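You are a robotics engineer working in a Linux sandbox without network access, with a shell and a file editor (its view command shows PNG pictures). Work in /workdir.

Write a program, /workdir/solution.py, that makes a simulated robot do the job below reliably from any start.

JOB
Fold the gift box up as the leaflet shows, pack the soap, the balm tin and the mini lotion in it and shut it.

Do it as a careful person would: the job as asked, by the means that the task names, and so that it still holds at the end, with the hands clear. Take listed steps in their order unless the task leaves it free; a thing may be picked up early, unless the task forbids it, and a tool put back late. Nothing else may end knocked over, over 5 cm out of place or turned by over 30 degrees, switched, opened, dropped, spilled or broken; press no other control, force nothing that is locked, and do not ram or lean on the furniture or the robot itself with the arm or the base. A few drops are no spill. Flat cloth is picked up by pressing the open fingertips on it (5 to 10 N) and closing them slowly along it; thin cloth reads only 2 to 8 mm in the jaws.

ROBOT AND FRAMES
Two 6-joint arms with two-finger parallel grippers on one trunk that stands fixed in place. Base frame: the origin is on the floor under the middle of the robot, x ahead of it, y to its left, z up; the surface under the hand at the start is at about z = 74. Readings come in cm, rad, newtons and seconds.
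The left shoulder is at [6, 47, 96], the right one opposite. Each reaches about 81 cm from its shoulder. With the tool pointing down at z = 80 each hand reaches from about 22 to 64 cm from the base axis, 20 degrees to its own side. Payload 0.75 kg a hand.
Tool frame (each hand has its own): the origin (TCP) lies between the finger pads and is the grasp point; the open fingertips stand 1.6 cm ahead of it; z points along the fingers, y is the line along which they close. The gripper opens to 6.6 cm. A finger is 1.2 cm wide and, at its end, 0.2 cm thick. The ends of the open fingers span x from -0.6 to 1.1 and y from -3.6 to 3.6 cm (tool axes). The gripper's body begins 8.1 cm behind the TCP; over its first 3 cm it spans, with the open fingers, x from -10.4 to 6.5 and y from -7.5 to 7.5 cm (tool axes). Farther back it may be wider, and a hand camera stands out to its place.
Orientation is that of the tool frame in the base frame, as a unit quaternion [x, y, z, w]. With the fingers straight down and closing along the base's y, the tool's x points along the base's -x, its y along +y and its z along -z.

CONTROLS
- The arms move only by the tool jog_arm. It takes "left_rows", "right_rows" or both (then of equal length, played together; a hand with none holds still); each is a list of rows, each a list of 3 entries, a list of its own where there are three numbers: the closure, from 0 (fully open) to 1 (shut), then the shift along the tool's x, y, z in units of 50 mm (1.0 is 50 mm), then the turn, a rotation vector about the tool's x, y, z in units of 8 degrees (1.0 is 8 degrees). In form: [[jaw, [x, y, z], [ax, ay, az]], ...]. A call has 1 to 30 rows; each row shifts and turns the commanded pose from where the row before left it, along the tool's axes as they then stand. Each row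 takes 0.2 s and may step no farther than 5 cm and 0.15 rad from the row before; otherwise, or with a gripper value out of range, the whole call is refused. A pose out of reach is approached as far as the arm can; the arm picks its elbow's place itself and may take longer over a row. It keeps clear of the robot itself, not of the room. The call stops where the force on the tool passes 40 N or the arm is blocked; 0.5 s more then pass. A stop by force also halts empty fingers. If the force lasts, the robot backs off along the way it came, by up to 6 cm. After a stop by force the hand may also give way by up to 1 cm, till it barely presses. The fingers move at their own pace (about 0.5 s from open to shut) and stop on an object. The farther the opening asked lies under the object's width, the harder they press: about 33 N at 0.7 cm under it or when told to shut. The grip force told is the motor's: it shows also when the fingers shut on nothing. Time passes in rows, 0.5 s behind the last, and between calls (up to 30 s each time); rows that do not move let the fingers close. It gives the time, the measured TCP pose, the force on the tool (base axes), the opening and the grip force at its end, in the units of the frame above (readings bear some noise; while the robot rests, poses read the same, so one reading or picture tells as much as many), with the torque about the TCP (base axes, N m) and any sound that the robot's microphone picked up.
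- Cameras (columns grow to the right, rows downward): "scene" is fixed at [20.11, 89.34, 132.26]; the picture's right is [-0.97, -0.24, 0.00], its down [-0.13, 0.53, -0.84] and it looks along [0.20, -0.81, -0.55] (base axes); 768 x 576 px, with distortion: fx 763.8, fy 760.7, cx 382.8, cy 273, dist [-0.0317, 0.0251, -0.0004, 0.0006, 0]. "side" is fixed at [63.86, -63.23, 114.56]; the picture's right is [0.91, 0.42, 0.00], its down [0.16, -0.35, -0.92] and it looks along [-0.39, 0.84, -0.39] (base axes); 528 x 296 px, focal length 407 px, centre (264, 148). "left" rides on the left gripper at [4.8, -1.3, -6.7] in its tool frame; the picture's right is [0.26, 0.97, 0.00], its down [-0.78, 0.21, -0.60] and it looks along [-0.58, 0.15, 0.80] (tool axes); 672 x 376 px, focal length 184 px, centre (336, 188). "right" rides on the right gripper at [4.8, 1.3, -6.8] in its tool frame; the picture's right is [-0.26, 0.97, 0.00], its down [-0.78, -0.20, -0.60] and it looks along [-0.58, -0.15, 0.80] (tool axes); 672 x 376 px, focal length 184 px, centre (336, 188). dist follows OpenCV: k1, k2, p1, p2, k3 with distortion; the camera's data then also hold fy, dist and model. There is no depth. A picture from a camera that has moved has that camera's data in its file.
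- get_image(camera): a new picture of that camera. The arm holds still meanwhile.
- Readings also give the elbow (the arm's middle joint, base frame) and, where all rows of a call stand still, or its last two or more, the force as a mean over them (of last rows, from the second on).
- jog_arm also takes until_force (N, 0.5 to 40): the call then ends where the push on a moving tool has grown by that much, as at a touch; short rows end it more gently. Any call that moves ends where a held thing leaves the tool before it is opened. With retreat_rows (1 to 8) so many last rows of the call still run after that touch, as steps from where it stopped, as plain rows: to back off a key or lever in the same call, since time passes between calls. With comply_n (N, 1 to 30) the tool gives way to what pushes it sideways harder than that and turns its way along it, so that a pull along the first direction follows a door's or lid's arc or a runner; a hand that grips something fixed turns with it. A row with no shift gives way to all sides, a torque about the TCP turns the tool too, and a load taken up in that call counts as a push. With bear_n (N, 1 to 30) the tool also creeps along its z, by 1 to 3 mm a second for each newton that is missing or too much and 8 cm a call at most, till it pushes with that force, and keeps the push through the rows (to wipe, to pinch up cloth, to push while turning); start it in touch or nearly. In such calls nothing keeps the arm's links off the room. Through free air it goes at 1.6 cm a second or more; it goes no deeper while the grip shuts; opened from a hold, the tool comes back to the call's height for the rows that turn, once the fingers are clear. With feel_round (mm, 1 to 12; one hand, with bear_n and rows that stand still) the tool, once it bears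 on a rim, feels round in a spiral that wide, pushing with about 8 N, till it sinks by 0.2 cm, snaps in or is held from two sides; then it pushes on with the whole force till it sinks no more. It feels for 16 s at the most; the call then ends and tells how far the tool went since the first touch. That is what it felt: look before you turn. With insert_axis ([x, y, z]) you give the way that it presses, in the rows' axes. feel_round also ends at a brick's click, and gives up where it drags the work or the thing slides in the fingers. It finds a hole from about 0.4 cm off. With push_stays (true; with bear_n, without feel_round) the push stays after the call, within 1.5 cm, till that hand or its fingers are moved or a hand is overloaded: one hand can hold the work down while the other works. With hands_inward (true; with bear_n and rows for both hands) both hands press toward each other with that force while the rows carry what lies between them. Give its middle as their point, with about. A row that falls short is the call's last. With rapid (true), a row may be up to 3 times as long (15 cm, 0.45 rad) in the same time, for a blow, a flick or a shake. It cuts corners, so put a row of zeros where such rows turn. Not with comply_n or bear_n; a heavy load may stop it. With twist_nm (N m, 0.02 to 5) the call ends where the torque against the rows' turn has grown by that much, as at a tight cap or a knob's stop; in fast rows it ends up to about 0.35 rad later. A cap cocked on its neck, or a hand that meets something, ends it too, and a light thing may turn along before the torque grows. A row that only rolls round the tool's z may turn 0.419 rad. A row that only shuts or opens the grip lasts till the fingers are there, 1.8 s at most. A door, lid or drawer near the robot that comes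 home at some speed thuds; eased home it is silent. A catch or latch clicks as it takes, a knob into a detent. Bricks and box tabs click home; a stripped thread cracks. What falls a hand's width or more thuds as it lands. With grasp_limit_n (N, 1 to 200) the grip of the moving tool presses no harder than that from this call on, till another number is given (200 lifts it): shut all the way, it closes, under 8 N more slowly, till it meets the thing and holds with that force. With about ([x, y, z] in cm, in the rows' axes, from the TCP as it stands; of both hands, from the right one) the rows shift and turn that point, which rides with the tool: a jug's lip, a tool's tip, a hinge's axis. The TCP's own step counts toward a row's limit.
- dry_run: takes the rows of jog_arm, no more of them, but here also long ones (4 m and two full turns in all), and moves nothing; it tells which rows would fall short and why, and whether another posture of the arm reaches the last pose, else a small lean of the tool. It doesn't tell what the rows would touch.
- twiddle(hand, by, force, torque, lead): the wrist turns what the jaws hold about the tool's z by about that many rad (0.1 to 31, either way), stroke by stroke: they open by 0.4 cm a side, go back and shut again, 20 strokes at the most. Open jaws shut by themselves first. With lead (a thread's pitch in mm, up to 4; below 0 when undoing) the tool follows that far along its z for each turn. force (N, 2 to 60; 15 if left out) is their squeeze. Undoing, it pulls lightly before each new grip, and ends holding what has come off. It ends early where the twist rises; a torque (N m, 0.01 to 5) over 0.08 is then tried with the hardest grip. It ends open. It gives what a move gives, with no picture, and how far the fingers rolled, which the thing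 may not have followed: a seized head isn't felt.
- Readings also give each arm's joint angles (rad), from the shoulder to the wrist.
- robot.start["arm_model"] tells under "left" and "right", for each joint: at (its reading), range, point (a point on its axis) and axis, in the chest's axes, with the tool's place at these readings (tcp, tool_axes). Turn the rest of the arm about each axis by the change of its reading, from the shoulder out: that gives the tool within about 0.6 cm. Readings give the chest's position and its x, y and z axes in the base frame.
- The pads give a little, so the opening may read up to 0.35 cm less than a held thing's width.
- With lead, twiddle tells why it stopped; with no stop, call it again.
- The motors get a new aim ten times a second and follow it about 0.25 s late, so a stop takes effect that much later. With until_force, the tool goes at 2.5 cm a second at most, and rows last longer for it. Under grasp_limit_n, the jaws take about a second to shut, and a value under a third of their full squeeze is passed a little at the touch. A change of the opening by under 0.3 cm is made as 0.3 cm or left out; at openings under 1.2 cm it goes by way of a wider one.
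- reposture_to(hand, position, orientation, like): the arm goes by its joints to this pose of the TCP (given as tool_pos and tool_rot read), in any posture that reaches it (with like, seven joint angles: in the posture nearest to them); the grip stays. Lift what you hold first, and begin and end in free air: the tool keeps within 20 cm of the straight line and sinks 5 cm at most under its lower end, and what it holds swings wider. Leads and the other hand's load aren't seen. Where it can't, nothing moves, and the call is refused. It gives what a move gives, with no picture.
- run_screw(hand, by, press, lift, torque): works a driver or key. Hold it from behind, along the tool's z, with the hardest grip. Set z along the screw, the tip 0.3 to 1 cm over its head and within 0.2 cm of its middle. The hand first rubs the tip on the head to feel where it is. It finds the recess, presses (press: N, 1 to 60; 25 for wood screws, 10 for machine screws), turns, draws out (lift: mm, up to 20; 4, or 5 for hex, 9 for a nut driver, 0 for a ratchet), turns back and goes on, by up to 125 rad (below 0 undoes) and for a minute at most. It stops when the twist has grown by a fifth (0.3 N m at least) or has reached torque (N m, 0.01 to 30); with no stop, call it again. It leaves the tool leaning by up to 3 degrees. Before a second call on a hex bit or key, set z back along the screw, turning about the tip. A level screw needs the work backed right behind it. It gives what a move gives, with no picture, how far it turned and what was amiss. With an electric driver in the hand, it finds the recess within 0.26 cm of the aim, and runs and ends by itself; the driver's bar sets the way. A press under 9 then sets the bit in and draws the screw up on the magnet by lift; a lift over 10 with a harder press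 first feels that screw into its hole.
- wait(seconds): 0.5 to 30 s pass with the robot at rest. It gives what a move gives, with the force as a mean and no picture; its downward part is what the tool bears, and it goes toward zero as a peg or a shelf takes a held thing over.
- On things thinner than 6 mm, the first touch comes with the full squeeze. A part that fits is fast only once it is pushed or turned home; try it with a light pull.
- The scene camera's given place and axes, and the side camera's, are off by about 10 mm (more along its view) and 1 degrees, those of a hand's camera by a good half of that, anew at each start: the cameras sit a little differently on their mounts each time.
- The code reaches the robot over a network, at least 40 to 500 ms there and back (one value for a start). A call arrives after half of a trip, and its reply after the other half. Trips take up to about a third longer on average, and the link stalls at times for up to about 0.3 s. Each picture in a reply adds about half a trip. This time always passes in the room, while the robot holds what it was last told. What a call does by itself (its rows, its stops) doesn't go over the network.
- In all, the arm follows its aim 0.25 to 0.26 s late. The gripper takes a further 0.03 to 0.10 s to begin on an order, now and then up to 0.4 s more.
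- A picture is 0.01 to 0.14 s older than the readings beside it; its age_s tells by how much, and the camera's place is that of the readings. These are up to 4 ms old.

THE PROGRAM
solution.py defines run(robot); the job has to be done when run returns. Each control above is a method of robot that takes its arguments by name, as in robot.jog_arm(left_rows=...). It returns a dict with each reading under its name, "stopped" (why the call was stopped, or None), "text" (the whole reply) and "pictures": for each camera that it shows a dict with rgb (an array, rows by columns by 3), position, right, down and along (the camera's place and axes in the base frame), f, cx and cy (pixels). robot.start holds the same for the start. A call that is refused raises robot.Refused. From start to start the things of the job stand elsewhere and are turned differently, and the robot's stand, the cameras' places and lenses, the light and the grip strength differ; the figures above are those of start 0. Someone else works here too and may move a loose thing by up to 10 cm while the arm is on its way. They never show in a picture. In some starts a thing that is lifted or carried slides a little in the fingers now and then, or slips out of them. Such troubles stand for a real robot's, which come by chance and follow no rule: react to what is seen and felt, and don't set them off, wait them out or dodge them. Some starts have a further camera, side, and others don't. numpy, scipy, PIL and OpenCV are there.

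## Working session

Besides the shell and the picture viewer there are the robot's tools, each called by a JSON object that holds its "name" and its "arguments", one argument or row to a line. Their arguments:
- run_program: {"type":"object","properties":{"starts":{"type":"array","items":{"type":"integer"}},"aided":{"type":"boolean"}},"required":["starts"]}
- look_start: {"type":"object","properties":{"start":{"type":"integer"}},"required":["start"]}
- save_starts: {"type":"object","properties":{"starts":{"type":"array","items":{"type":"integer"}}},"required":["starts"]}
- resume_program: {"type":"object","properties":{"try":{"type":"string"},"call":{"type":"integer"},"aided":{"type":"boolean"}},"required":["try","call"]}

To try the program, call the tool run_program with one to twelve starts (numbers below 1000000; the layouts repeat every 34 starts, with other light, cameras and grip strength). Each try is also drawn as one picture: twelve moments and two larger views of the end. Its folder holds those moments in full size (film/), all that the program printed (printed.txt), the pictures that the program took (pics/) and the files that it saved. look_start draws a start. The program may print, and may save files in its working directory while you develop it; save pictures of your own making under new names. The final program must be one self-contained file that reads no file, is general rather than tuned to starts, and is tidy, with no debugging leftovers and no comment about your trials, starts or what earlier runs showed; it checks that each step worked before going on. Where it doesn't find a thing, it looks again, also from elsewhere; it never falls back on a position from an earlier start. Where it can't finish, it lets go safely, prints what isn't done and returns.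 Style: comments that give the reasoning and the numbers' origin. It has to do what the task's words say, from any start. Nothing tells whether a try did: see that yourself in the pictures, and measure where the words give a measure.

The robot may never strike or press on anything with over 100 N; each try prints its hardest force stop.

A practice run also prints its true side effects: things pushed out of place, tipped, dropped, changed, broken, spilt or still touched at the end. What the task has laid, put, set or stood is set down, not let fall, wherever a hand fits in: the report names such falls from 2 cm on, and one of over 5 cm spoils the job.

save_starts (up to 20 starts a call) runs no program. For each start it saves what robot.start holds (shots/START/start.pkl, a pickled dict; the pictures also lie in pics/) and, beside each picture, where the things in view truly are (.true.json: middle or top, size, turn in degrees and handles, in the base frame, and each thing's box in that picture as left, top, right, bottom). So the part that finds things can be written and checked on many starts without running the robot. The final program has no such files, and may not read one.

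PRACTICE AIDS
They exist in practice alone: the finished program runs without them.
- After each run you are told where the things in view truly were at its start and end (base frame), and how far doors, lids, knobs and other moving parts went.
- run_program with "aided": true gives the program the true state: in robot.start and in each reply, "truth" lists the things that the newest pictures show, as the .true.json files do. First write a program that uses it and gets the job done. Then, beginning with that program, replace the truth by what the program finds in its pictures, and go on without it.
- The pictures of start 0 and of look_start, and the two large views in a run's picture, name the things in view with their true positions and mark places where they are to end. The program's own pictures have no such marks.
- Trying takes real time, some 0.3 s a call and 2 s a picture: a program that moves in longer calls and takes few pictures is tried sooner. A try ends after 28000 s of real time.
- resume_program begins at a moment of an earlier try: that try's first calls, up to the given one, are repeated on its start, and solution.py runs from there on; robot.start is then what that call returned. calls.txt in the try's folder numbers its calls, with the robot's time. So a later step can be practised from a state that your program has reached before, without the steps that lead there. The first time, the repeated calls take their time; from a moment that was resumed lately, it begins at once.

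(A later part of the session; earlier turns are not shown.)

{"name": "run_program", "arguments": {
  "starts": [240,241,242,243,244,245,246,247,248,249,250,251],
  "aided": true
}}

```text
start 240: the program ran to its end; ended at 767 s after 381 calls; force stops 0; side effects: none; picture: runs/103_start240/film.png
truly, at the start (base frame, cm): gift box middle [41.6, 24.6, 74.1], turned -5.0 degrees; soap middle [49.9, -2.8, 75.9], turned -28.0 degrees; gift box inside top [41.6, 24.7, 74.3], turned -5.0 degrees; balm tin middle [45.8, -10.7, 75.8], turned -44.0 degrees; mini lotion middle [40.0, -17.4, 75.9], turned 51.0 degrees; gift box left front ear middle [29.7, 16.2, 74.1], turned to -0.0 degrees (shut 90.0, open 0.0); gift box wall top middle [40.5, 12.6, 74.1], turned to -0.0 degrees (shut 90.0, open 0.0); gift box front wall middle [40.8, 15.3, 74.1], turned to -0.0 degrees (shut 90.0, open 0.0); gift box inner wall middle [40.2, 9.9, 74.1], turned to 0.0 degrees (shut 90.0, open 0.0); parts board middle [45.0, -10.1, 74.4], turned -34.0 degrees; gift box left side middle [30.6, 25.6, 74.1], turned to 0.0 degrees (shut 90.0, open 0.0); gift box right front ear middle [51.7, 14.1, 74.1], turned to -0.0 degrees (shut 90.0, open 0.0); gift box left back ear middle [31.5, 34.8, 74.1], turned to 0.0 degrees (shut 90.0, open 0.0); gift box right side middle [52.7, 23.5, 74.1], turned to 0.0 degrees (shut 90.0, open 0.0); gift box back wall middle [42.5, 33.9, 74.1], turned to -0.0 degrees (shut 90.0, open 0.0); gift box right back ear middle [53.5, 32.8, 74.1], turned to 0.0 degrees (shut 90.0, open 0.0)
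truly, at the end (base frame, cm): gift box middle [39.1, 16.4, 74.1], turned 14.0 degrees; soap middle [36.0, 13.8, 75.4], turned 14.0 degrees; gift box inside top [39.1, 16.6, 74.3], turned 14.0 degrees; balm tin middle [43.7, 16.2, 75.3], turned 47.0 degrees; mini lotion middle [38.8, 20.2, 75.4], turned 104.0 degrees; gift box back wall middle [37.5, 23.3, 76.6], turned to 87.3 degrees (shut 90.0, open 0.0); gift box left back ear middle [31.8, 21.4, 76.6], turned to 89.4 degrees (shut 90.0, open 0.0); gift box right back ear middle [43.4, 24.3, 76.6], turned to 89.4 degrees (shut 90.0, open 0.0); parts board middle [45.0, -10.3, 74.4], turned -34.0 degrees; gift box lid middle [39.0, 17.1, 78.9], turned to 92.7 degrees (shut 90.0, open 0.0); gift box left lid wing middle [31.0, 14.9, 77.1], turned to 87.7 degrees (shut 90.0, open 0.0); gift box right lid wing middle [47.1, 18.8, 77.1], turned to 88.6 degrees (shut 90.0, open 0.0); gift box left side middle [30.7, 14.4, 76.6], turned to 89.4 degrees (shut 90.0, open 0.0); gift box right side middle [47.6, 18.5, 76.6], turned to 89.4 degrees (shut 90.0, open 0.0); gift box wall top middle [40.7, 10.0, 79.0], turned to 79.9 degrees (shut 90.0, open 0.0); gift box lid flap middle [40.5, 10.8, 77.0], turned to 87.0 degrees (shut 90.0, open 0.0)
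truly, parts that move: gift box left front ear turns from 90 (shut) to 0 (open) degrees: -0 at the start, -14.4 to 150.2 on the way, 89.6 at the end; gift box wall top turns from 90 (shut) to 0 (open) degrees: -0 at the start, -0.2 to 97.7 on the way, 79.9 at the end; gift box front wall turns from 90 (shut) to 0 (open) degrees: -0 at the start, -1.8 to 90.6 on the way, 89.5 at the end; gift box inner wall turns from 90 (shut) to 0 (open) degrees: 0 at the start, 0 to 110.4 on the way, 99.1 at the end; gift box left side turns from 90 (shut) to 0 (open) degrees: 0 at the start, 0 to 141.4 on the way, 89.4 at the end; gift box right front ear turns from 90 (shut) to 0 (open) degrees: -0 at the start, -18.3 to 149.1 on the way, 89.6 at the end; gift box left back ear turns from 90 (shut) to 0 (open) degrees: 0 at the start, -14.3 to 150.6 on the way, 89.4 at the end; gift box right side turns from 90 (shut) to 0 (open) degrees: 0 at the start, 0 to 142.6 on the way, 89.4 at the end
finished

start 241: the program ran to its end; ended at 807 s after 388 calls; force stops 0; side effects: none; picture: runs/103_start241/film.png
truly, at the start (base frame, cm): gift box middle [48.3, 24.7, 74.1], turned -3.0 degrees; soap middle [43.9, -4.1, 75.9], turned 8.0 degrees; gift box inside top [48.3, 24.9, 74.3], turned -3.0 degrees; balm tin middle [45.3, -12.8, 75.8], turned -8.0 degrees; mini lotion middle [44.6, -21.7, 75.9], turned 87.0 degrees; gift box left side middle [37.2, 25.2, 74.1], turned to 0.0 degrees (shut 90.0, open 0.0); gift box left back ear middle [37.7, 34.5, 74.1], turned to 0.0 degrees (shut 90.0, open 0.0); gift box back wall middle [48.7, 34.0, 74.1], turned to -0.0 degrees (shut 90.0, open 0.0); gift box left front ear middle [36.8, 15.7, 74.1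], turned to -0.0 degrees (shut 90.0, open 0.0); gift box front wall middle [47.8, 15.4, 74.1], turned to -0.0 degrees (shut 90.0, open 0.0); gift box wall top middle [47.7, 12.7, 74.1], turned to -0.0 degrees (shut 90.0, open 0.0); gift box inner wall middle [47.6, 10.0, 74.1], turned to 0.0 degrees (shut 90.0, open 0.0); gift box left lid wing middle [39.1, 43.6, 74.1], turned to 0.0 degrees (shut 90.0, open 0.0); gift box right side middle [59.3, 24.2, 74.1], turned to 0.0 degrees (shut 90.0, open 0.0); gift box lid middle [49.1, 42.8, 74.1], turned to -0.0 degrees (shut 90.0, open 0.0); gift box right back ear middle [59.7, 33.5, 74.1], turned to 0.0 degrees (shut 90.0, open 0.0)
truly, at the end (base frame, cm): gift box middle [38.9, 17.8, 74.1], turned 14.0 degrees; soap middle [35.6, 15.3, 75.4], turned 11.0 degrees; gift box inside top [38.8, 18.0, 74.3], turned 14.0 degrees; balm tin middle [43.4, 17.6, 75.3], turned 84.0 degrees; mini lotion middle [38.1, 21.6, 75.4], turned 103.0 degrees; gift box back wall middle [37.1, 24.6, 76.6], turned to 87.3 degrees (shut 90.0, open 0.0); parts board middle [44.3, -12.9, 74.4], turned 2.0 degrees; gift box left back ear middle [31.5, 22.7, 76.6], turned to 89.4 degrees (shut 90.0, open 0.0); gift box right back ear middle [43.1, 25.7, 76.6], turned to 89.4 degrees (shut 90.0, open 0.0); gift box lid middle [38.7, 18.5, 78.9], turned to 92.7 degrees (shut 90.0, open 0.0); gift box left lid wing middle [30.7, 16.2, 77.1], turned to 87.7 degrees (shut 90.0, open 0.0); gift box right lid wing middle [46.8, 20.2, 77.1], turned to 87.7 degrees (shut 90.0, open 0.0); gift box left side middle [30.4, 15.7, 76.6], turned to 89.2 degrees (shut 90.0, open 0.0); gift box right side middle [47.3, 19.9, 76.6], turned to 89.2 degrees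 (shut 90.0, open 0.0); gift box wall top middle [40.5, 11.4, 79.0], turned to 87.0 degrees (shut 90.0, open 0.0); gift box lid flap middle [40.3, 12.2, 77.0], turned to 86.9 degrees (shut 90.0, open 0.0)
truly, parts that move: gift box left side turns from 90 (shut) to 0 (open) degrees: 0 at the start, 0 to 143.6 on the way, 89.2 at the end; gift box left back ear turns from 90 (shut) to 0 (open) degrees: 0 at the start, -21.1 to 149.5 on the way, 89.4 at the end; gift box back wall turns from 90 (shut) to 0 (open) degrees: -0 at the start, -1.3 to 90.5 on the way, 87.3 at the end; gift box left front ear turns from 90 (shut) to 0 (open) degrees: -0 at the start, -21.1 to 150.9 on the way, 89.6 at the end; gift box front wall turns from 90 (shut) to 0 (open) degrees: -0 at the start, -1.1 to 90.5 on the way, 89.4 at the end; gift box wall top turns from 90 (shut) to 0 (open) degrees: -0 at the start, -0.2 to 96.9 on the way, 87 at the end; gift box inner wall turns from 90 (shut) to 0 (open) degrees: 0 at the start, 0 to 110.6 on the way, 92.1 at the end; gift box left lid wing turns from 90 (shut) to 0 (open) degrees: 0 at the start, 0 to 145 on the way, 87.7 at the end
finished

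start 242: the program ran to its end; ended at 861 s after 388 calls; force stops 0; side effects: none; picture: runs/103_start242/film.png
truly, at the start (base frame, cm): gift box middle [37.9, 12.8, 74.1], turned 10.0 degrees; soap middle [30.2, -21.0, 75.9], turned 123.0 degrees; gift box inside top [37.8, 12.9, 74.3], turned 10.0 degrees; balm tin middle [37.6, -16.1, 75.8], turned 107.0 degrees; mini lotion middle [45.9, -13.0, 75.9], turned -158.0 degrees; parts board middle [38.0, -17.0, 74.4], turned 117.0 degrees; gift box left side middle [27.0, 10.9, 74.1], turned to 0.0 degrees (shut 90.0, open 0.0); gift box back wall middle [36.3, 22.0, 74.1], turned to -0.0 degrees (shut 90.0, open 0.0); gift box left back ear middle [25.4, 20.1, 74.1], turned to 0.0 degrees (shut 90.0, open 0.0); gift box front wall middle [39.4, 3.6, 74.1], turned to -0.0 degrees (shut 90.0, open 0.0); gift box left front ear middle [28.5, 1.6, 74.1], turned to -0.0 degrees (shut 90.0, open 0.0); gift box inner wall middle [40.3, -1.8, 74.1], turned to 0.0 degrees (shut 90.0, open 0.0); gift box wall top middle [39.9, 0.9, 74.1], turned to -0.0 degrees (shut 90.0, open 0.0); gift box right side middle [48.8, 14.6, 74.1], turned to 0.0 degrees (shut 90.0, open 0.0); gift box lid middle [34.9, 30.6, 74.1], turned to 0.0 degrees (shut 90.0, open 0.0); gift box left lid wing middle [25.0, 29.3, 74.1], turned to 0.0 degrees (shut 90.0, open 0.0)
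truly, at the end (base frame, cm): gift box middle [39.1, 16.7, 74.1], turned 15.0 degrees; soap middle [36.6, 14.3, 75.4], turned -166.0 degrees; gift box inside top [39.1, 16.9, 74.3], turned 15.0 degrees; balm tin middle [43.6, 16.6, 75.3], turned -168.0 degrees; mini lotion middle [38.6, 20.7, 75.4], turned -75.0 degrees; parts board middle [38.0, -17.0, 74.4], turned 117.0 degrees; gift box back wall middle [37.3, 23.5, 76.6], turned to 87.5 degrees (shut 90.0, open 0.0); gift box left back ear middle [31.7, 21.6, 76.6], turned to 89.6 degrees (shut 90.0, open 0.0); gift box right back ear middle [43.2, 24.6, 76.6], turned to 89.6 degrees (shut 90.0, open 0.0); gift box lid middle [39.0, 17.4, 78.9], turned to 93.0 degrees (shut 90.0, open 0.0); gift box left lid wing middle [31.0, 15.0, 77.1], turned to 87.7 degrees (shut 90.0, open 0.0); gift box right lid wing middle [47.0, 19.2, 77.1], turned to 87.7 degrees (shut 90.0, open 0.0); gift box left side middle [30.7, 14.5, 76.6], turned to 89.3 degrees (shut 90.0, open 0.0); gift box right side middle [47.5, 18.9, 76.6], turned to 89.3 degrees (shut 90.0, open 0.0); gift box wall top middle [40.8, 10.3, 79.0], turned to 87.7 degrees (shut 90.0, open 0.0); gift box lid flap middle [40.6, 11.1, 76.9], turned to 86.7 degrees (shut 90.0, open 0.0)
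truly, parts that move: gift box left side turns from 90 (shut) to 0 (open) degrees: 0 at the start, 0 to 141.1 on the way, 89.3 at the end; gift box back wall turns from 90 (shut) to 0 (open) degrees: -0 at the start, -1.3 to 90.5 on the way, 87.5 at the end; gift box left back ear turns from 90 (shut) to 0 (open) degrees: 0 at the start, -13.8 to 149.6 on the way, 89.6 at the end; gift box front wall turns from 90 (shut) to 0 (open) degrees: -0 at the start, -1.5 to 90.6 on the way, 89.4 at the end; gift box left front ear turns from 90 (shut) to 0 (open) degrees: -0 at the start, -13.8 to 150.5 on the way, 89.6 at the end; gift box inner wall turns from 90 (shut) to 0 (open) degrees: 0 at the start, 0 to 109.6 on the way, 91.5 at the end; gift box wall top turns from 90 (shut) to 0 (open) degrees: -0 at the start, -0.3 to 97.2 on the way, 87.7 at the end; gift box right side turns from 90 (shut) to 0 (open) degrees: 0 at the start, 0 to 143.9 on the way, 89.3 at the end
finished

start 243: the program ran to its end; ended at 902 s after 426 calls; force stops 0; side effects: none; picture: runs/103_start243/film.png
truly, at the start (base frame, cm): gift box middle [42.9, 4.1, 74.1], turned 6.0 degrees; soap middle [50.8, -34.2, 75.9], turned -166.0 degrees; gift box inside top [42.8, 4.3, 74.3], turned 6.0 degrees; balm tin middle [48.5, -25.7, 75.8], turned 178.0 degrees; mini lotion middle [48.3, -16.8, 75.9], turned -87.0 degrees; gift box left side middle [31.9, 2.9, 74.1], turned to 0.0 degrees (shut 90.0, open 0.0); gift box left front ear middle [32.9, -6.5, 74.1], turned to -0.0 degrees (shut 90.0, open 0.0); gift box front wall middle [43.9, -5.1, 74.1], turned to -0.0 degrees (shut 90.0, open 0.0); gift box wall top middle [44.2, -7.9, 74.1], turned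 to -0.0 degrees (shut 90.0, open 0.0); gift box left back ear middle [30.9, 12.1, 74.1], turned to 0.0 degrees (shut 90.0, open 0.0); parts board middle [49.5, -25.5, 74.4], turned -172.0 degrees; gift box inner wall middle [44.5, -10.5, 74.1], turned to 0.0 degrees (shut 90.0, open 0.0); gift box back wall middle [41.8, 13.4, 74.1], turned to -0.0 degrees (shut 90.0, open 0.0); gift box right side middle [53.9, 5.4, 74.1], turned to 0.0 degrees (shut 90.0, open 0.0); gift box right front ear middle [54.9, -4.1, 74.1], turned to -0.0 degrees (shut 90.0, open 0.0); gift box left lid wing middle [30.9, 21.3, 74.1], turned to 0.0 degrees (shut 90.0, open 0.0)
truly, at the end (base frame, cm): gift box middle [38.6, 16.8, 74.1], turned 13.0 degrees; soap middle [35.7, 14.4, 75.4], turned 12.0 degrees; gift box inside top [38.5, 16.9, 74.3], turned 13.0 degrees; balm tin middle [43.0, 16.3, 75.3], turned -74.0 degrees; mini lotion middle [37.7, 20.5, 75.4], turned -76.0 degrees; gift box back wall middle [37.0, 23.5, 76.6], turned to 88.6 degrees (shut 90.0, open 0.0); gift box left back ear middle [31.2, 21.8, 76.6], turned to 89.5 degrees (shut 90.0, open 0.0); gift box right back ear middle [42.9, 24.6, 76.6], turned to 89.5 degrees (shut 90.0, open 0.0); parts board middle [49.5, -25.5, 74.4], turned -172.0 degrees; gift box lid middle [38.4, 17.4, 78.9], turned to 92.0 degrees (shut 90.0, open 0.0); gift box left lid wing middle [30.4, 15.2, 77.1], turned to 87.7 degrees (shut 90.0, open 0.0); gift box left side middle [30.1, 14.8, 76.6], turned to 89.2 degrees (shut 90.0, open 0.0); gift box right lid wing middle [46.6, 19.0, 77.1], turned to 87.7 degrees (shut 90.0, open 0.0); gift box right side middle [47.0, 18.8, 76.6], turned to 89.2 degrees (shut 90.0, open 0.0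); gift box wall top middle [40.1, 10.3, 79.0], turned to 87.9 degrees (shut 90.0, open 0.0); gift box lid flap middle [39.9, 11.1, 76.8], turned to 88.0 degrees (shut 90.0, open 0.0)
truly, parts that move: gift box left side turns from 90 (shut) to 0 (open) degrees: 0 at the start, 0 to 143.3 on the way, 89.2 at the end; gift box left front ear turns from 90 (shut) to 0 (open) degrees: -0 at the start, -20.3 to 149.6 on the way, 89.6 at the end; gift box front wall turns from 90 (shut) to 0 (open) degrees: -0 at the start, -3.5 to 90.6 on the way, 89.4 at the end; gift box wall top turns from 90 (shut) to 0 (open) degrees: -0 at the start, -0.3 to 97.2 on the way, 87.9 at the end; gift box left back ear turns from 90 (shut) to 0 (open) degrees: 0 at the start, -20.3 to 149.2 on the way, 89.5 at the end; gift box inner wall turns from 90 (shut) to 0 (open) degrees: 0 at the start, 0 to 108.6 on the way, 91.3 at the end; gift box back wall turns from 90 (shut) to 0 (open) degrees: -0 at the start, -1.3 to 90.5 on the way, 88.6 at the end; gift box right side turns from 90 (shut) to 0 (open) degrees: 0 at the start, 0 to 142.4 on the way, 89.2 at the end
finished

start 244: the program ran to its end; ended at 956 s after 391 calls; force stops 0; side effects: none; picture: runs/103_start244/film.png
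truly, at the start (base frame, cm): gift box middle [43.8, 16.8, 74.1], turned -14.0 degrees; soap middle [40.5, -23.5, 75.9], turned 122.0 degrees; gift box inside top [43.9, 17.0, 74.3], turned -14.0 degrees; balm tin middle [48.0, -18.8, 75.8], turned 106.0 degrees; mini lotion middle [56.4, -16.0, 75.9], turned -159.0 degrees; gift box left front ear middle [30.8, 10.4, 74.1], turned to -0.0 degrees (shut 90.0, open 0.0); gift box left side middle [33.1, 19.6, 74.1], turned to -0.0 degrees (shut 90.0, open 0.0); gift box front wall middle [41.5, 7.8, 74.1], turned to -0.0 degrees (shut 90.0, open 0.0); gift box wall top middle [40.8, 5.1, 74.1], turned to -0.0 degrees (shut 90.0, open 0.0); gift box inner wall middle [40.1, 2.5, 74.1], turned to 0.0 degrees (shut 90.0, open 0.0); gift box left back ear middle [35.4, 28.5, 74.1], turned to 0.0 degrees (shut 90.0, open 0.0); gift box back wall middle [46.1, 25.8, 74.1], turned to -0.0 degrees (shut 90.0, open 0.0); gift box right front ear middle [52.2, 4.9, 74.1], turned to -0.0 degrees (shut 90.0, open 0.0); gift box right side middle [54.5, 14.0, 74.1], turned to 0.0 degrees (shut 90.0, open 0.0); parts board middle [48.4, -19.7, 74.4], turned 116.0 degrees; gift box right back ear middle [56.8, 23.0, 74.1], turned to 0.0 degrees (shut 90.0, open 0.0)
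truly, at the end (base frame, cm): gift box middle [39.7, 16.7, 74.1], turned 15.0 degrees; soap middle [36.7, 13.9, 75.4], turned -168.0 degrees; gift box inside top [39.7, 16.9, 74.3], turned 15.0 degrees; balm tin middle [44.0, 16.4, 75.3], turned -154.0 degrees; mini lotion middle [39.2, 20.4, 75.4], turned -76.0 degrees; gift box back wall middle [37.9, 23.5, 76.6], turned to 87.3 degrees (shut 90.0, open 0.0); gift box left back ear middle [32.3, 21.6, 76.6], turned to 89.4 degrees (shut 90.0, open 0.0); gift box right back ear middle [43.8, 24.6, 76.6], turned to 89.4 degrees (shut 90.0, open 0.0); parts board middle [48.4, -19.7, 74.4], turned 116.0 degrees; gift box lid middle [39.5, 17.4, 79.0], turned to 92.1 degrees (shut 90.0, open 0.0); gift box left lid wing middle [31.6, 15.1, 77.2], turned to 87.7 degrees (shut 90.0, open 0.0); gift box right lid wing middle [47.6, 19.2, 77.2], turned to 87.8 degrees (shut 90.0, open 0.0); gift box left side middle [31.3, 14.6, 76.6], turned to 89.2 degrees (shut 90.0, open 0.0); gift box right side middle [48.1, 18.9, 76.6], turned to 89.2 degrees (shut 90.0, open 0.0); gift box wall top middle [41.4, 10.3, 79.0], turned to 88.4 degrees (shut 90.0, open 0.0); gift box lid flap middle [41.1, 11.1, 77.1], turned to 87.4 degrees (shut 90.0, open 0.0)
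truly, parts that move: gift box left front ear turns from 90 (shut) to 0 (open) degrees: -0 at the start, -23.1 to 149.7 on the way, 89.6 at the end; gift box left side turns from 90 (shut) to 0 (open) degrees: -0 at the start, -0 to 144.3 on the way, 89.2 at the end; gift box front wall turns from 90 (shut) to 0 (open) degrees: -0 at the start, -3.2 to 90.6 on the way, 89.4 at the end; gift box wall top turns from 90 (shut) to 0 (open) degrees: -0 at the start, -0.4 to 97.1 on the way, 88.4 at the end; gift box inner wall turns from 90 (shut) to 0 (open) degrees: 0 at the start, 0 to 108.2 on the way, 90.7 at the end; gift box left back ear turns from 90 (shut) to 0 (open) degrees: 0 at the start, -23 to 150.2 on the way, 89.4 at the end; gift box back wall turns from 90 (shut) to 0 (open) degrees: -0 at the start, -1.2 to 90.5 on the way, 87.3 at the end; gift box right front ear turns from 90 (shut) to 0 (open) degrees: -0 at the start, -13.6 to 148.7 on the way, 89.6 at the end
finished

start 245: the program ran to its end; ended at 796 s after 388 calls; force stops 0; side effects: none; picture: runs/103_start245/film.png
truly, at the start (base frame, cm): gift box middle [40.9, 7.1, 74.1], turned 19.0 degrees; soap middle [41.8, -29.4, 75.9], turned 149.0 degrees; gift box inside top [40.9, 7.3, 74.3], turned 19.0 degrees; balm tin middle [46.3, -21.8, 75.8], turned 133.0 degrees; mini lotion middle [52.5, -15.4, 75.9], turned -132.0 degrees; parts board middle [47.1, -22.4, 74.4], turned 143.0 degrees; gift box left front ear middle [33.6, -5.5, 74.1], turned to -0.0 degrees (shut 90.0, open 0.0); gift box inner wall middle [45.8, -6.8, 74.1], turned to 0.0 degrees (shut 90.0, open 0.0); gift box wall top middle [44.9, -4.3, 74.1], turned to -0.0 degrees (shut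 90.0, open 0.0); gift box front wall middle [44.0, -1.7, 74.1], turned to -0.0 degrees (shut 90.0, open 0.0); gift box left back ear middle [27.5, 12.3, 74.1], turned to 0.0 degrees (shut 90.0, open 0.0); gift box left side middle [30.5, 3.5, 74.1], turned to 0.0 degrees (shut 90.0, open 0.0); gift box left lid wing middle [25.5, 21.3, 74.1], turned to 0.0 degrees (shut 90.0, open 0.0); gift box back wall middle [37.9, 15.9, 74.1], turned to -0.0 degrees (shut 90.0, open 0.0); gift box right front ear middle [54.5, 1.8, 74.1], turned to -0.0 degrees (shut 90.0, open 0.0); gift box lid middle [35.0, 24.3, 74.1], turned to -0.0 degrees (shut 90.0, open 0.0)
truly, at the end (base frame, cm): gift box middle [39.9, 17.4, 74.1], turned 14.0 degrees; soap middle [36.7, 14.8, 75.4], turned -169.0 degrees; gift box inside top [39.8, 17.6, 74.3], turned 14.0 degrees; balm tin middle [44.4, 17.1, 75.3], turned -126.0 degrees; mini lotion middle [39.4, 21.0, 75.4], turned -75.0 degrees; gift box back wall middle [38.1, 24.2, 76.6], turned to 87.3 degrees (shut 90.0, open 0.0); parts board middle [47.1, -22.4, 74.4], turned 143.0 degrees; gift box left back ear middle [32.4, 22.3, 76.6], turned to 89.4 degrees (shut 90.0, open 0.0); gift box right back ear middle [44.0, 25.3, 76.6], turned to 89.4 degrees (shut 90.0, open 0.0); gift box lid middle [39.7, 18.1, 79.0], turned to 92.6 degrees (shut 90.0, open 0.0); gift box left lid wing middle [31.8, 15.8, 77.2], turned to 87.7 degrees (shut 90.0, open 0.0); gift box right lid wing middle [47.8, 19.9, 77.2], turned to 87.7 degrees (shut 90.0, open 0.0); gift box left side middle [31.5, 15.3, 76.6], turned to 89.2 degrees (shut 90.0, open 0.0); gift box right side middle [48.3, 19.6, 76.6], turned to 89.2 degrees (shut 90.0, open 0.0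); gift box wall top middle [41.5, 11.0, 79.0], turned to 88.5 degrees (shut 90.0, open 0.0); gift box lid flap middle [41.3, 11.8, 77.0], turned to 87.0 degrees (shut 90.0, open 0.0)
truly, parts that move: gift box left front ear turns from 90 (shut) to 0 (open) degrees: -0 at the start, -19.3 to 150.6 on the way, 89.6 at the end; gift box inner wall turns from 90 (shut) to 0 (open) degrees: 0 at the start, 0 to 108.6 on the way, 90.7 at the end; gift box wall top turns from 90 (shut) to 0 (open) degrees: -0 at the start, -0.2 to 97.3 on the way, 88.5 at the end; gift box front wall turns from 90 (shut) to 0 (open) degrees: -0 at the start, -1.5 to 90.6 on the way, 89.4 at the end; gift box left back ear turns from 90 (shut) to 0 (open) degrees: 0 at the start, -19.2 to 149.1 on the way, 89.4 at the end; gift box left side turns from 90 (shut) to 0 (open) degrees: 0 at the start, 0 to 142.9 on the way, 89.2 at the end; gift box left lid wing turns from 90 (shut) to 0 (open) degrees: 0 at the start, 0 to 144.9 on the way, 87.7 at the end; gift box back wall turns from 90 (shut) to 0 (open) degrees: -0 at the start, -1.2 to 90.5 on the way, 87.3 at the end
finished

start 246: the program ran to its end; ended at 920 s after 419 calls; force stops 0; side effects: none; picture: runs/103_start246/film.png
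truly, at the start (base frame, cm): gift box middle [49.1, 22.2, 74.1], turned 26.0 degrees; soap middle [41.8, -11.8, 75.9], turned 90.0 degrees; gift box inside top [49.0, 22.4, 74.3], turned 26.0 degrees; balm tin middle [50.6, -11.8, 75.8], turned 74.0 degrees; mini lotion middle [59.2, -13.8, 75.9], turned 169.0 degrees; gift box left side middle [39.1, 17.5, 74.1], turned to 0.0 degrees (shut 90.0, open 0.0); gift box left back ear middle [35.1, 25.8, 74.1], turned to 0.0 degrees (shut 90.0, open 0.0); gift box back wall middle [45.0, 30.6, 74.1], turned to -0.0 degrees (shut 90.0, open 0.0); parts board middle [50.5, -12.8, 74.4], turned 84.0 degrees; gift box left front ear middle [43.2, 8.9, 74.1], turned to -0.0 degrees (shut 90.0, open 0.0); gift box left lid wing middle [32.1, 34.5, 74.1], turned to 0.0 degrees (shut 90.0, open 0.0); gift box front wall middle [53.1, 13.8, 74.1], turned to -0.0 degrees (shut 90.0, open 0.0); gift box lid middle [41.3, 38.6, 74.1], turned to 0.0 degrees (shut 90.0, open 0.0); gift box wall top middle [54.3, 11.3, 74.1], turned to -0.0 degrees (shut 90.0, open 0.0); gift box inner wall middle [55.4, 8.9, 74.1], turned to 0.0 degrees (shut 90.0, open 0.0); gift box right side middle [59.1, 27.0, 74.1], turned to 0.0 degrees (shut 90.0, open 0.0)
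truly, at the end (base frame, cm): gift box middle [39.5, 16.8, 74.1], turned 14.0 degrees; soap middle [36.6, 14.6, 75.4], turned -170.0 degrees; gift box inside top [39.4, 17.0, 74.3], turned 14.0 degrees; balm tin middle [44.3, 16.9, 75.3], turned 167.0 degrees; mini lotion middle [39.4, 21.0, 75.4], turned -76.0 degrees; gift box back wall middle [37.7, 23.6, 76.6], turned to 87.4 degrees (shut 90.0, open 0.0); gift box left back ear middle [32.1, 21.7, 76.6], turned to 89.4 degrees (shut 90.0, open 0.0); gift box right back ear middle [43.6, 24.7, 76.6], turned to 89.4 degrees (shut 90.0, open 0.0); gift box lid middle [39.3, 17.5, 78.9], turned to 93.1 degrees (shut 90.0, open 0.0); parts board middle [50.2, -12.7, 74.4], turned 84.0 degrees; gift box left lid wing middle [31.3, 15.2, 77.1], turned to 87.7 degrees (shut 90.0, open 0.0); gift box right lid wing middle [47.4, 19.3, 77.1], turned to 87.7 degrees (shut 90.0, open 0.0); gift box left side middle [31.1, 14.7, 76.6], turned to 89.4 degrees (shut 90.0, open 0.0); gift box right side middle [47.9, 18.9, 76.6], turned to 89.4 degrees (shut 90.0, open 0.0); gift box wall top middle [41.1, 10.4, 79.0], turned to 90.5 degrees (shut 90.0, open 0.0); gift box lid flap middle [40.9, 11.2, 76.9], turned to 86.5 degrees (shut 90.0, open 0.0)
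truly, parts that move: gift box left side turns from 90 (shut) to 0 (open) degrees: 0 at the start, 0 to 143.1 on the way, 89.4 at the end; gift box left back ear turns from 90 (shut) to 0 (open) degrees: 0 at the start, -19.7 to 150.1 on the way, 89.4 at the end; gift box back wall turns from 90 (shut) to 0 (open) degrees: -0 at the start, -1.4 to 90.5 on the way, 87.4 at the end; gift box left front ear turns from 90 (shut) to 0 (open) degrees: -0 at the start, -19.7 to 150.6 on the way, 89.6 at the end; gift box left lid wing turns from 90 (shut) to 0 (open) degrees: 0 at the start, 0 to 145.7 on the way, 87.7 at the end; gift box front wall turns from 90 (shut) to 0 (open) degrees: -0 at the start, -1.5 to 90.5 on the way, 89.4 at the end; gift box lid turns from 90 (shut) to 0 (open) degrees: 0 at the start, -0.7 to 93.1 on the way, 93.1 at the end; gift box wall top turns from 90 (shut) to 0 (open) degrees: -0 at the start, -0.3 to 97.7 on the way, 90.5 at the end
finished

start 247: the program ran to its end; ended at 1022 s after 508 calls; force stops 0; side effects: none; picture: runs/103_start247/film.png
truly, at the start (base frame, cm): gift box middle [44.8, 22.3, 74.1], turned 23.0 degrees; soap middle [56.6, -17.8, 75.9], turned -138.0 degrees; gift box inside top [44.7, 22.4, 74.3], turned 23.0 degrees; balm tin middle [50.6, -11.3, 75.8], turned -154.0 degrees; mini lotion middle [46.3, -3.6, 75.9], turned -59.0 degrees; gift box left side middle [34.6, 18.0, 74.1], turned to 0.0 degrees (shut 90.0, open 0.0); gift box back wall middle [41.2, 30.9, 74.1], turned to -0.0 degrees (shut 90.0, open 0.0); gift box left back ear middle [31.0, 26.6, 74.1], turned to 0.0 degrees (shut 90.0, open 0.0); gift box front wall middle [48.4, 13.7, 74.1], turned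 to -0.0 degrees (shut 90.0, open 0.0); gift box left front ear middle [38.2, 9.3, 74.1], turned to -0.0 degrees (shut 90.0, open 0.0); gift box wall top middle [49.4, 11.1, 74.1], turned to -0.0 degrees (shut 90.0, open 0.0); gift box right side middle [55.0, 26.5, 74.1], turned to 0.0 degrees (shut 90.0, open 0.0); gift box inner wall middle [50.5, 8.7, 74.1], turned to 0.0 degrees (shut 90.0, open 0.0); gift box lid middle [37.8, 39.0, 74.1], turned to -0.0 degrees (shut 90.0, open 0.0); gift box right back ear middle [51.4, 35.1, 74.1], turned to 0.0 degrees (shut 90.0, open 0.0); gift box left lid wing middle [28.5, 35.5, 74.1], turned to 0.0 degrees (shut 90.0, open 0.0)
truly, at the end (base frame, cm): gift box middle [39.8, 17.1, 74.1], turned 14.0 degrees; soap middle [37.2, 14.5, 75.4], turned 11.0 degrees; gift box inside top [39.7, 17.3, 74.3], turned 14.0 degrees; balm tin middle [44.8, 17.0, 75.3], turned -59.0 degrees; mini lotion middle [39.2, 20.7, 75.4], turned 104.0 degrees; gift box back wall middle [38.1, 23.9, 76.6], turned to 87.7 degrees (shut 90.0, open 0.0); gift box left back ear middle [32.4, 22.1, 76.6], turned to 89.7 degrees (shut 90.0, open 0.0); gift box right back ear middle [44.0, 25.0, 76.6], turned to 89.7 degrees (shut 90.0, open 0.0); gift box lid middle [39.6, 17.8, 78.7], turned to 94.5 degrees (shut 90.0, open 0.0); gift box left lid wing middle [31.7, 15.6, 76.9], turned to 87.8 degrees (shut 90.0, open 0.0); parts board middle [51.4, -10.7, 74.4], turned -144.0 degrees; gift box left side middle [31.4, 15.0, 76.6], turned to 89.6 degrees (shut 90.0, open 0.0); gift box right lid wing middle [47.7, 19.6, 76.9], turned to 87.8 degrees (shut 90.0, open 0.0); gift box right side middle [48.2, 19.2, 76.6], turned to 89.6 degrees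 (shut 90.0, open 0.0); gift box wall top middle [41.4, 10.7, 79.0], turned to 88.7 degrees (shut 90.0, open 0.0); gift box lid flap middle [41.2, 11.5, 76.5], turned to 85.2 degrees (shut 90.0, open 0.0)
truly, parts that move: gift box left side turns from 90 (shut) to 0 (open) degrees: 0 at the start, 0 to 143.1 on the way, 89.6 at the end; gift box back wall turns from 90 (shut) to 0 (open) degrees: -0 at the start, -1.3 to 90.5 on the way, 87.7 at the end; gift box left back ear turns from 90 (shut) to 0 (open) degrees: 0 at the start, -19.7 to 149.1 on the way, 89.7 at the end; gift box front wall turns from 90 (shut) to 0 (open) degrees: -0 at the start, -0.6 to 90.5 on the way, 89.4 at the end; gift box left front ear turns from 90 (shut) to 0 (open) degrees: -0 at the start, -19.8 to 150.6 on the way, 89.6 at the end; gift box wall top turns from 90 (shut) to 0 (open) degrees: -0 at the start, -0.3 to 97.5 on the way, 88.7 at the end; gift box right side turns from 90 (shut) to 0 (open) degrees: 0 at the start, 0 to 142.9 on the way, 89.6 at the end; gift box inner wall turns from 90 (shut) to 0 (open) degrees: 0 at the start, 0 to 110.4 on the way, 90.4 at the end
finished

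start 248: the program ran to its end; ended at 834 s after 403 calls; force stops 0; side effects: none; picture: runs/103_start248/film.png
truly, at the start (base frame, cm): gift box middle [36.1, 21.7, 74.1], turned -6.0 degrees; soap middle [36.7, -15.7, 75.9], turned 135.0 degrees; gift box inside top [36.1, 21.8, 74.3], turned -6.0 degrees; balm tin middle [43.0, -9.5, 75.8], turned 119.0 degrees; mini lotion middle [50.5, -4.8, 75.9], turned -146.0 degrees; gift box right back ear middle [47.9, 29.8, 74.1], turned to 0.0 degrees (shut 90.0, open 0.0); gift box right lid wing middle [47.8, 39.0, 74.1], turned to 0.0 degrees (shut 90.0, open 0.0); leaflet middle [68.0, 34.0, 87.3], turned -79.0 degrees; gift box back wall middle [36.9, 30.9, 74.1], turned to -0.0 degrees (shut 90.0, open 0.0); gift box lid middle [37.8, 39.7, 74.1], turned to -0.0 degrees (shut 90.0, open 0.0); parts board middle [43.6, -10.2, 74.4], turned 129.0 degrees; gift box right side middle [47.1, 20.6, 74.1], turned to 0.0 degrees (shut 90.0, open 0.0); gift box lid flap middle [38.6, 48.0, 74.1], turned to 0.0 degrees (shut 90.0, open 0.0); gift box inner wall middle [34.6, 7.0, 74.1], turned to 0.0 degrees (shut 90.0, open 0.0); gift box wall top middle [34.9, 9.6, 74.1], turned to -0.0 degrees (shut 90.0, open 0.0); gift box left lid wing middle [27.9, 40.9, 74.1], turned to 0.0 degrees (shut 90.0, open 0.0)
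truly, at the end (base frame, cm): gift box middle [39.2, 17.8, 74.1], turned 15.0 degrees; soap middle [36.5, 15.4, 75.4], turned -168.0 degrees; gift box inside top [39.2, 18.0, 74.3], turned 15.0 degrees; balm tin middle [43.9, 17.9, 75.3], turned -154.0 degrees; mini lotion middle [39.1, 21.9, 75.4], turned -74.0 degrees; gift box back wall middle [37.4, 24.6, 76.6], turned to 87.4 degrees (shut 90.0, open 0.0); gift box left back ear middle [31.7, 22.7, 76.6], turned to 89.4 degrees (shut 90.0, open 0.0); gift box right back ear middle [43.3, 25.7, 76.6], turned to 89.4 degrees (shut 90.0, open 0.0); parts board middle [43.6, -10.2, 74.4], turned 129.0 degrees; gift box lid middle [39.0, 18.5, 78.9], turned to 92.8 degrees (shut 90.0, open 0.0); gift box left lid wing middle [31.1, 16.2, 77.1], turned to 87.7 degrees (shut 90.0, open 0.0); gift box right lid wing middle [47.1, 20.3, 77.1], turned to 88.2 degrees (shut 90.0, open 0.0); gift box left side middle [30.8, 15.7, 76.6], turned to 89.2 degrees (shut 90.0, open 0.0); gift box right side middle [47.6, 20.0, 76.6], turned to 89.2 degrees (shut 90.0, open 0.0); gift box wall top middle [40.9, 11.5, 79.0], turned to 86.9 degrees (shut 90.0, open 0.0); gift box lid flap middle [40.7, 12.3, 76.9], turned to 86.8 degrees (shut 90.0, open 0.0)
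truly, parts that move: gift box right back ear turns from 90 (shut) to 0 (open) degrees: 0 at the start, -14 to 151 on the way, 89.4 at the end; gift box right lid wing turns from 90 (shut) to 0 (open) degrees: 0 at the start, -0.1 to 147.7 on the way, 88.2 at the end; gift box back wall turns from 90 (shut) to 0 (open) degrees: -0 at the start, -1.3 to 90.5 on the way, 87.4 at the end; gift box lid turns from 90 (shut) to 0 (open) degrees: -0 at the start, -0.3 to 92.8 on the way, 92.8 at the end; gift box right side turns from 90 (shut) to 0 (open) degrees: 0 at the start, 0 to 141.3 on the way, 89.2 at the end; gift box lid flap turns from 90 (shut) to 0 (open) degrees: 0 at the start, -26.4 to 120.7 on the way, 86.8 at the end; gift box inner wall turns from 90 (shut) to 0 (open) degrees: 0 at the start, 0 to 111 on the way, 92.2 at the end; gift box wall top turns from 90 (shut) to 0 (open) degrees: -0 at the start, -0.2 to 97.1 on the way, 86.9 at the end
finished

start 249: the program ran to its end; ended at 920 s after 399 calls; force stops 0; side effects: none; picture: runs/103_start249/film.png
truly, at the start (base frame, cm): gift box middle [38.3, 6.4, 74.1], turned -17.0 degrees; soap middle [53.2, -14.2, 75.9], turned -57.0 degrees; gift box inside top [38.4, 6.5, 74.3], turned -17.0 degrees; balm tin middle [45.8, -19.1, 75.8], turned -73.0 degrees; mini lotion middle [37.5, -22.1, 75.9], turned 22.0 degrees; parts board middle [45.3, -18.2, 74.4], turned -63.0 degrees; gift box left side middle [27.7, 9.6, 74.1], turned to -0.0 degrees (shut 90.0, open 0.0); gift box front wall middle [35.6, -2.6, 74.1], turned to -0.0 degrees (shut 90.0, open 0.0); gift box back wall middle [41.0, 15.3, 74.1], turned to -0.0 degrees (shut 90.0, open 0.0); gift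 box left front ear middle [25.0, 0.5, 74.1], turned to -0.0 degrees (shut 90.0, open 0.0); gift box inner wall middle [34.1, -7.8, 74.1], turned to 0.0 degrees (shut 90.0, open 0.0); gift box wall top middle [34.9, -5.2, 74.1], turned to -0.0 degrees (shut 90.0, open 0.0); gift box left back ear middle [30.4, 18.4, 74.1], turned to 0.0 degrees (shut 90.0, open 0.0); gift box right front ear middle [46.2, -5.9, 74.1], turned to -0.0 degrees (shut 90.0, open 0.0); gift box right side middle [48.9, 3.2, 74.1], turned to 0.0 degrees (shut 90.0, open 0.0); gift box right back ear middle [51.6, 12.0, 74.1], turned to 0.0 degrees (shut 90.0, open 0.0)
truly, at the end (base frame, cm): gift box middle [39.6, 16.7, 74.1], turned 14.0 degrees; soap middle [36.4, 14.0, 75.4], turned 11.0 degrees; gift box inside top [39.6, 16.8, 74.3], turned 14.0 degrees; balm tin middle [44.5, 16.2, 75.3], turned 24.0 degrees; mini lotion middle [39.3, 20.5, 75.4], turned 104.0 degrees; parts board middle [45.3, -18.2, 74.4], turned -63.0 degrees; gift box back wall middle [38.0, 23.5, 76.6], turned to 87.6 degrees (shut 90.0, open 0.0); gift box left back ear middle [32.3, 21.6, 76.6], turned to 89.7 degrees (shut 90.0, open 0.0); gift box right back ear middle [43.9, 24.5, 76.6], turned to 89.7 degrees (shut 90.0, open 0.0); gift box lid middle [39.5, 17.3, 78.8], turned to 93.5 degrees (shut 90.0, open 0.0); gift box left lid wing middle [31.5, 15.1, 77.0], turned to 87.7 degrees (shut 90.0, open 0.0); gift box left side middle [31.2, 14.6, 76.6], turned to 89.4 degrees (shut 90.0, open 0.0); gift box right lid wing middle [47.6, 19.1, 77.0], turned to 88.2 degrees (shut 90.0, open 0.0); gift box right side middle [48.1, 18.7, 76.6], turned to 89.4 degrees (shut 90.0, open 0.0); gift box wall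 top middle [41.2, 10.2, 79.0], turned to 88.3 degrees (shut 90.0, open 0.0); gift box lid flap middle [41.0, 11.0, 76.7], turned to 86.2 degrees (shut 90.0, open 0.0)
truly, parts that move: gift box left side turns from 90 (shut) to 0 (open) degrees: -0 at the start, -0 to 144.6 on the way, 89.4 at the end; gift box front wall turns from 90 (shut) to 0 (open) degrees: -0 at the start, -1.3 to 90.5 on the way, 89.4 at the end; gift box back wall turns from 90 (shut) to 0 (open) degrees: -0 at the start, -1.2 to 90.5 on the way, 87.6 at the end; gift box left front ear turns from 90 (shut) to 0 (open) degrees: -0 at the start, -23.8 to 149.9 on the way, 89.6 at the end; gift box inner wall turns from 90 (shut) to 0 (open) degrees: 0 at the start, 0 to 109.2 on the way, 90.9 at the end; gift box wall top turns from 90 (shut) to 0 (open) degrees: -0 at the start, -0.3 to 96.6 on the way, 88.3 at the end; gift box left back ear turns from 90 (shut) to 0 (open) degrees: 0 at the start, -23.8 to 149.2 on the way, 89.7 at the end; gift box right front ear turns from 90 (shut) to 0 (open) degrees: -0 at the start, -19.9 to 149.4 on the way, 89.6 at the end
finished

start 250: the program ran to its end; ended at 944 s after 458 calls; force stops 0; side effects: gift soap was dropped, not set down; soap was let fall 5 cm into its place; picture: runs/103_start250/film.png
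truly, at the start (base frame, cm): gift box middle [33.9, 14.7, 74.1], turned -8.0 degrees; soap middle [51.9, -15.5, 75.9], turned -61.0 degrees; gift box inside top [33.9, 14.9, 74.3], turned -8.0 degrees; balm tin middle [44.2, -19.8, 75.8], turned -77.0 degrees; mini lotion middle [35.7, -22.3, 75.9], turned 18.0 degrees; gift box front wall middle [32.7, 5.4, 74.1], turned to -0.0 degrees (shut 90.0, open 0.0); gift box wall top middle [32.3, 2.7, 74.1], turned to -0.0 degrees (shut 90.0, open 0.0); gift box inner wall middle [32.0, 0.1, 74.1], turned to 0.0 degrees (shut 90.0, open 0.0); gift box right side middle [44.9, 13.3, 74.1], turned to 0.0 degrees (shut 90.0, open 0.0); gift box right front ear middle [43.6, 3.8, 74.1], turned to -0.0 degrees (shut 90.0, open 0.0); gift box left side middle [22.9, 16.1, 74.1], turned to 0.0 degrees (shut 90.0, open 0.0); gift box left front ear middle [21.7, 6.7, 74.1], turned to -0.0 degrees (shut 90.0, open 0.0); gift box back wall middle [35.1, 23.9, 74.1], turned to -0.0 degrees (shut 90.0, open 0.0); parts board middle [43.8, -18.9, 74.4], turned -67.0 degrees; gift box right back ear middle [46.1, 22.4, 74.1], turned to 0.0 degrees (shut 90.0, open 0.0); gift box left back ear middle [24.2, 25.3, 74.1], turned to 0.0 degrees (shut 90.0, open 0.0)
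truly, at the end (base frame, cm): gift box middle [39.8, 17.1, 74.1], turned 15.0 degrees; soap middle [36.7, 14.7, 75.4], turned 14.0 degrees; gift box inside top [39.7, 17.2, 74.3], turned 15.0 degrees; balm tin middle [44.7, 16.9, 75.3], turned 21.0 degrees; mini lotion middle [39.0, 21.2, 75.4], turned 105.0 degrees; parts board middle [43.9, -18.9, 74.4], turned -67.0 degrees; gift box back wall middle [38.0, 23.9, 76.6], turned to 87.3 degrees (shut 90.0, open 0.0); gift box left back ear middle [32.3, 21.9, 76.6], turned to 89.4 degrees (shut 90.0, open 0.0); gift box right back ear middle [43.9, 24.9, 76.6], turned to 89.4 degrees (shut 90.0, open 0.0); gift box lid middle [39.6, 17.8, 78.9], turned to 92.7 degrees (shut 90.0, open 0.0); gift box left lid wing middle [31.7, 15.4, 77.1], turned to 87.7 degrees (shut 90.0, open 0.0); gift box right lid wing middle [47.7, 19.5, 77.1], turned to 87.7 degrees (shut 90.0, open 0.0); gift box left side middle [31.4, 14.9, 76.6], turned to 89.2 degrees (shut 90.0, open 0.0); gift box right side middle [48.2, 19.2, 76.6], turned to 89.2 degrees (shut 90.0, open 0.0); gift box wall top middle [41.4, 10.7, 79.0], turned to 87.4 degrees (shut 90.0, open 0.0); gift box lid flap middle [41.2, 11.5, 77.0], turned to 86.9 degrees (shut 90.0, open 0.0)
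truly, parts that move: gift box front wall turns from 90 (shut) to 0 (open) degrees: -0 at the start, -1.7 to 90.6 on the way, 89.4 at the end; gift box wall top turns from 90 (shut) to 0 (open) degrees: -0 at the start, -0.2 to 96.9 on the way, 87.4 at the end; gift box inner wall turns from 90 (shut) to 0 (open) degrees: 0 at the start, 0 to 108.5 on the way, 91.7 at the end; gift box right side turns from 90 (shut) to 0 (open) degrees: 0 at the start, 0 to 142.1 on the way, 89.2 at the end; gift box right front ear turns from 90 (shut) to 0 (open) degrees: -0 at the start, -16.7 to 150.3 on the way, 89.6 at the end; gift box left side turns from 90 (shut) to 0 (open) degrees: 0 at the start, 0 to 141.2 on the way, 89.2 at the end; gift box left front ear turns from 90 (shut) to 0 (open) degrees: -0 at the start, -13.8 to 149.6 on the way, 89.6 at the end; gift box back wall turns from 90 (shut) to 0 (open) degrees: -0 at the start, -1.2 to 90.5 on the way, 87.3 at the end
finished

start 251: the program ran to its end; ended at 905 s after 432 calls; force stops 0; side effects: none; picture: runs/103_start251/film.png
truly, at the start (base frame, cm): gift box middle [36.6, 3.8, 74.1], turned 28.0 degrees; soap middle [35.6, -29.6, 75.9], turned 105.0 degrees; gift box inside top [36.5, 4.0, 74.3], turned 28.0 degrees; balm tin middle [44.1, -27.2, 75.8], turned 89.0 degrees; mini lotion middle [52.9, -26.8, 75.9], turned -176.0 degrees; gift box front wall middle [41.0, -4.4, 74.1], turned to -0.0 degrees (shut 90.0, open 0.0); gift box left side middle [26.8, -1.5, 74.1], turned to 0.0 degrees (shut 90.0, open 0.0); gift box wall top middle [42.3, -6.8, 74.1], turned to -0.0 degrees (shut 90.0, open 0.0); gift box left front ear middle [31.4, -9.8, 74.1], turned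 to -0.0 degrees (shut 90.0, open 0.0); gift box back wall middle [32.2, 12.0, 74.1], turned to -0.0 degrees (shut 90.0, open 0.0); gift box inner wall middle [43.6, -9.2, 74.1], turned to -0.0 degrees (shut 90.0, open 0.0); gift box left back ear middle [22.5, 6.7, 74.1], turned to 0.0 degrees (shut 90.0, open 0.0); gift box right side middle [46.3, 9.1, 74.1], turned to -0.0 degrees (shut 90.0, open 0.0); gift box right front ear middle [50.8, 0.7, 74.1], turned to -0.0 degrees (shut 90.0, open 0.0); gift box right back ear middle [41.9, 17.2, 74.1], turned to 0.0 degrees (shut 90.0, open 0.0); parts board middle [44.3, -28.2, 74.4], turned 99.0 degrees
truly, at the end (base frame, cm): gift box middle [39.3, 17.3, 74.1], turned 14.0 degrees; soap middle [36.5, 15.1, 75.4], turned -169.0 degrees; gift box inside top [39.3, 17.5, 74.3], turned 14.0 degrees; balm tin middle [43.3, 17.0, 75.3], turned -166.0 degrees; mini lotion middle [38.8, 21.2, 75.4], turned -76.0 degrees; gift box back wall middle [37.6, 24.1, 76.6], turned to 87.3 degrees (shut 90.0, open 0.0); parts board middle [44.3, -28.2, 74.4], turned 99.0 degrees; gift box left back ear middle [31.9, 22.2, 76.6], turned to 89.4 degrees (shut 90.0, open 0.0); gift box right back ear middle [43.5, 25.2, 76.6], turned to 89.4 degrees (shut 90.0, open 0.0); gift box lid middle [39.1, 18.0, 79.1], turned to 91.7 degrees (shut 90.0, open 0.0); gift box left lid wing middle [31.2, 15.6, 77.3], turned to 87.7 degrees (shut 90.0, open 0.0); gift box right lid wing middle [47.2, 19.8, 77.3], turned to 87.7 degrees (shut 90.0, open 0.0); gift box left side middle [30.9, 15.2, 76.6], turned to 89.2 degrees (shut 90.0, open 0.0); gift box right side middle [47.7, 19.5, 76.6], turned to 89.2 degrees (shut 90.0, open 0.0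); gift box wall top middle [41.0, 10.9, 79.0], turned to 89.0 degrees (shut 90.0, open 0.0); gift box lid flap middle [40.8, 11.7, 77.2], turned to 87.8 degrees (shut 90.0, open 0.0)
truly, parts that move: gift box front wall turns from 90 (shut) to 0 (open) degrees: -0 at the start, -2.6 to 90.6 on the way, 89.4 at the end; gift box left side turns from 90 (shut) to 0 (open) degrees: 0 at the start, 0 to 143.7 on the way, 89.2 at the end; gift box wall top turns from 90 (shut) to 0 (open) degrees: -0 at the start, -0.3 to 97.2 on the way, 89 at the end; gift box left front ear turns from 90 (shut) to 0 (open) degrees: -0 at the start, -21.3 to 150.6 on the way, 89.6 at the end; gift box back wall turns from 90 (shut) to 0 (open) degrees: -0 at the start, -1.3 to 90.5 on the way, 87.3 at the end; gift box inner wall turns from 90 (shut) to 0 (open) degrees: -0 at the start, -0 to 108.4 on the way, 90.2 at the end; gift box left back ear turns from 90 (shut) to 0 (open) degrees: 0 at the start, -21.2 to 150.1 on the way, 89.4 at the end; gift box right side turns from 90 (shut) to 0 (open) degrees: -0 at the start, -0 to 142.4 on the way, 89.2 at the end
finished
```

```bash
cd /workdir; dev/sum 103
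```

```text
## 103_start240 {'front wall': 2} {'l!/S': 4}
   FINISHED t=767 bw=87 f=87 l=93 wt=80
## 103_start241 {'front wall': 2} {'l!/S': 4}
   FINISHED t=807 bw=87 f=87 l=93 wt=87
## 103_start242 {'front wall': 2} {}
   FINISHED t=861 bw=88 f=87 l=93 wt=88
## 103_start243 {'front wall': 2} {'L/s!': 3, 'l!/S': 2}
   FINISHED t=902 bw=89 f=88 l=92 wt=88
## 103_start244 {'front wall': 2} {'l!/S': 5}
   FINISHED t=956 bw=87 f=87 l=92 wt=88
## 103_start245 {'front wall': 2} {'l!/S': 3}
   FINISHED t=796 bw=87 f=87 l=93 wt=88
## 103_start246 {'front wall': 2} {'l!/S': 3}
   #336 lift_to<carry BUMP row 6 (right hand): the held thing left the tool; FINISHED t=920 bw=87 f=86 l=93 wt=90
## 103_start247 {'blank': 10, 'near side': 6, 'front wall': 2} {'l!/S': 3}
   #223 OFF nfe+9; #236 OFF nfe+10; #245 OFF nfe+10; FINISHED t=1022 bw=88 f=85 l=94 wt=89
## 103_start248 {'front wall': 3} {'l!/S': 3}
   FINISHED t=834 bw=87 f=87 l=93 wt=87
## 103_start249 {'front wall': 2} {'l!/S': 3}
   FINISHED t=920 bw=88 f=86 l=94 wt=88
## 103_start250 {'front wall': 2, 'far wing': 2} {'l!/S': 1}
   #203 OFF gw-13; #317 lift_to<carry BUMP row 14 (left hand): the held thing left the tool; FINISHED t=944 bw=87 f=87 l=93 wt=87
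## 103_start251 {'front wall': 2} {'l!/S': 2}
   FINISHED t=905 bw=87 f=88 l=92 wt=89
```

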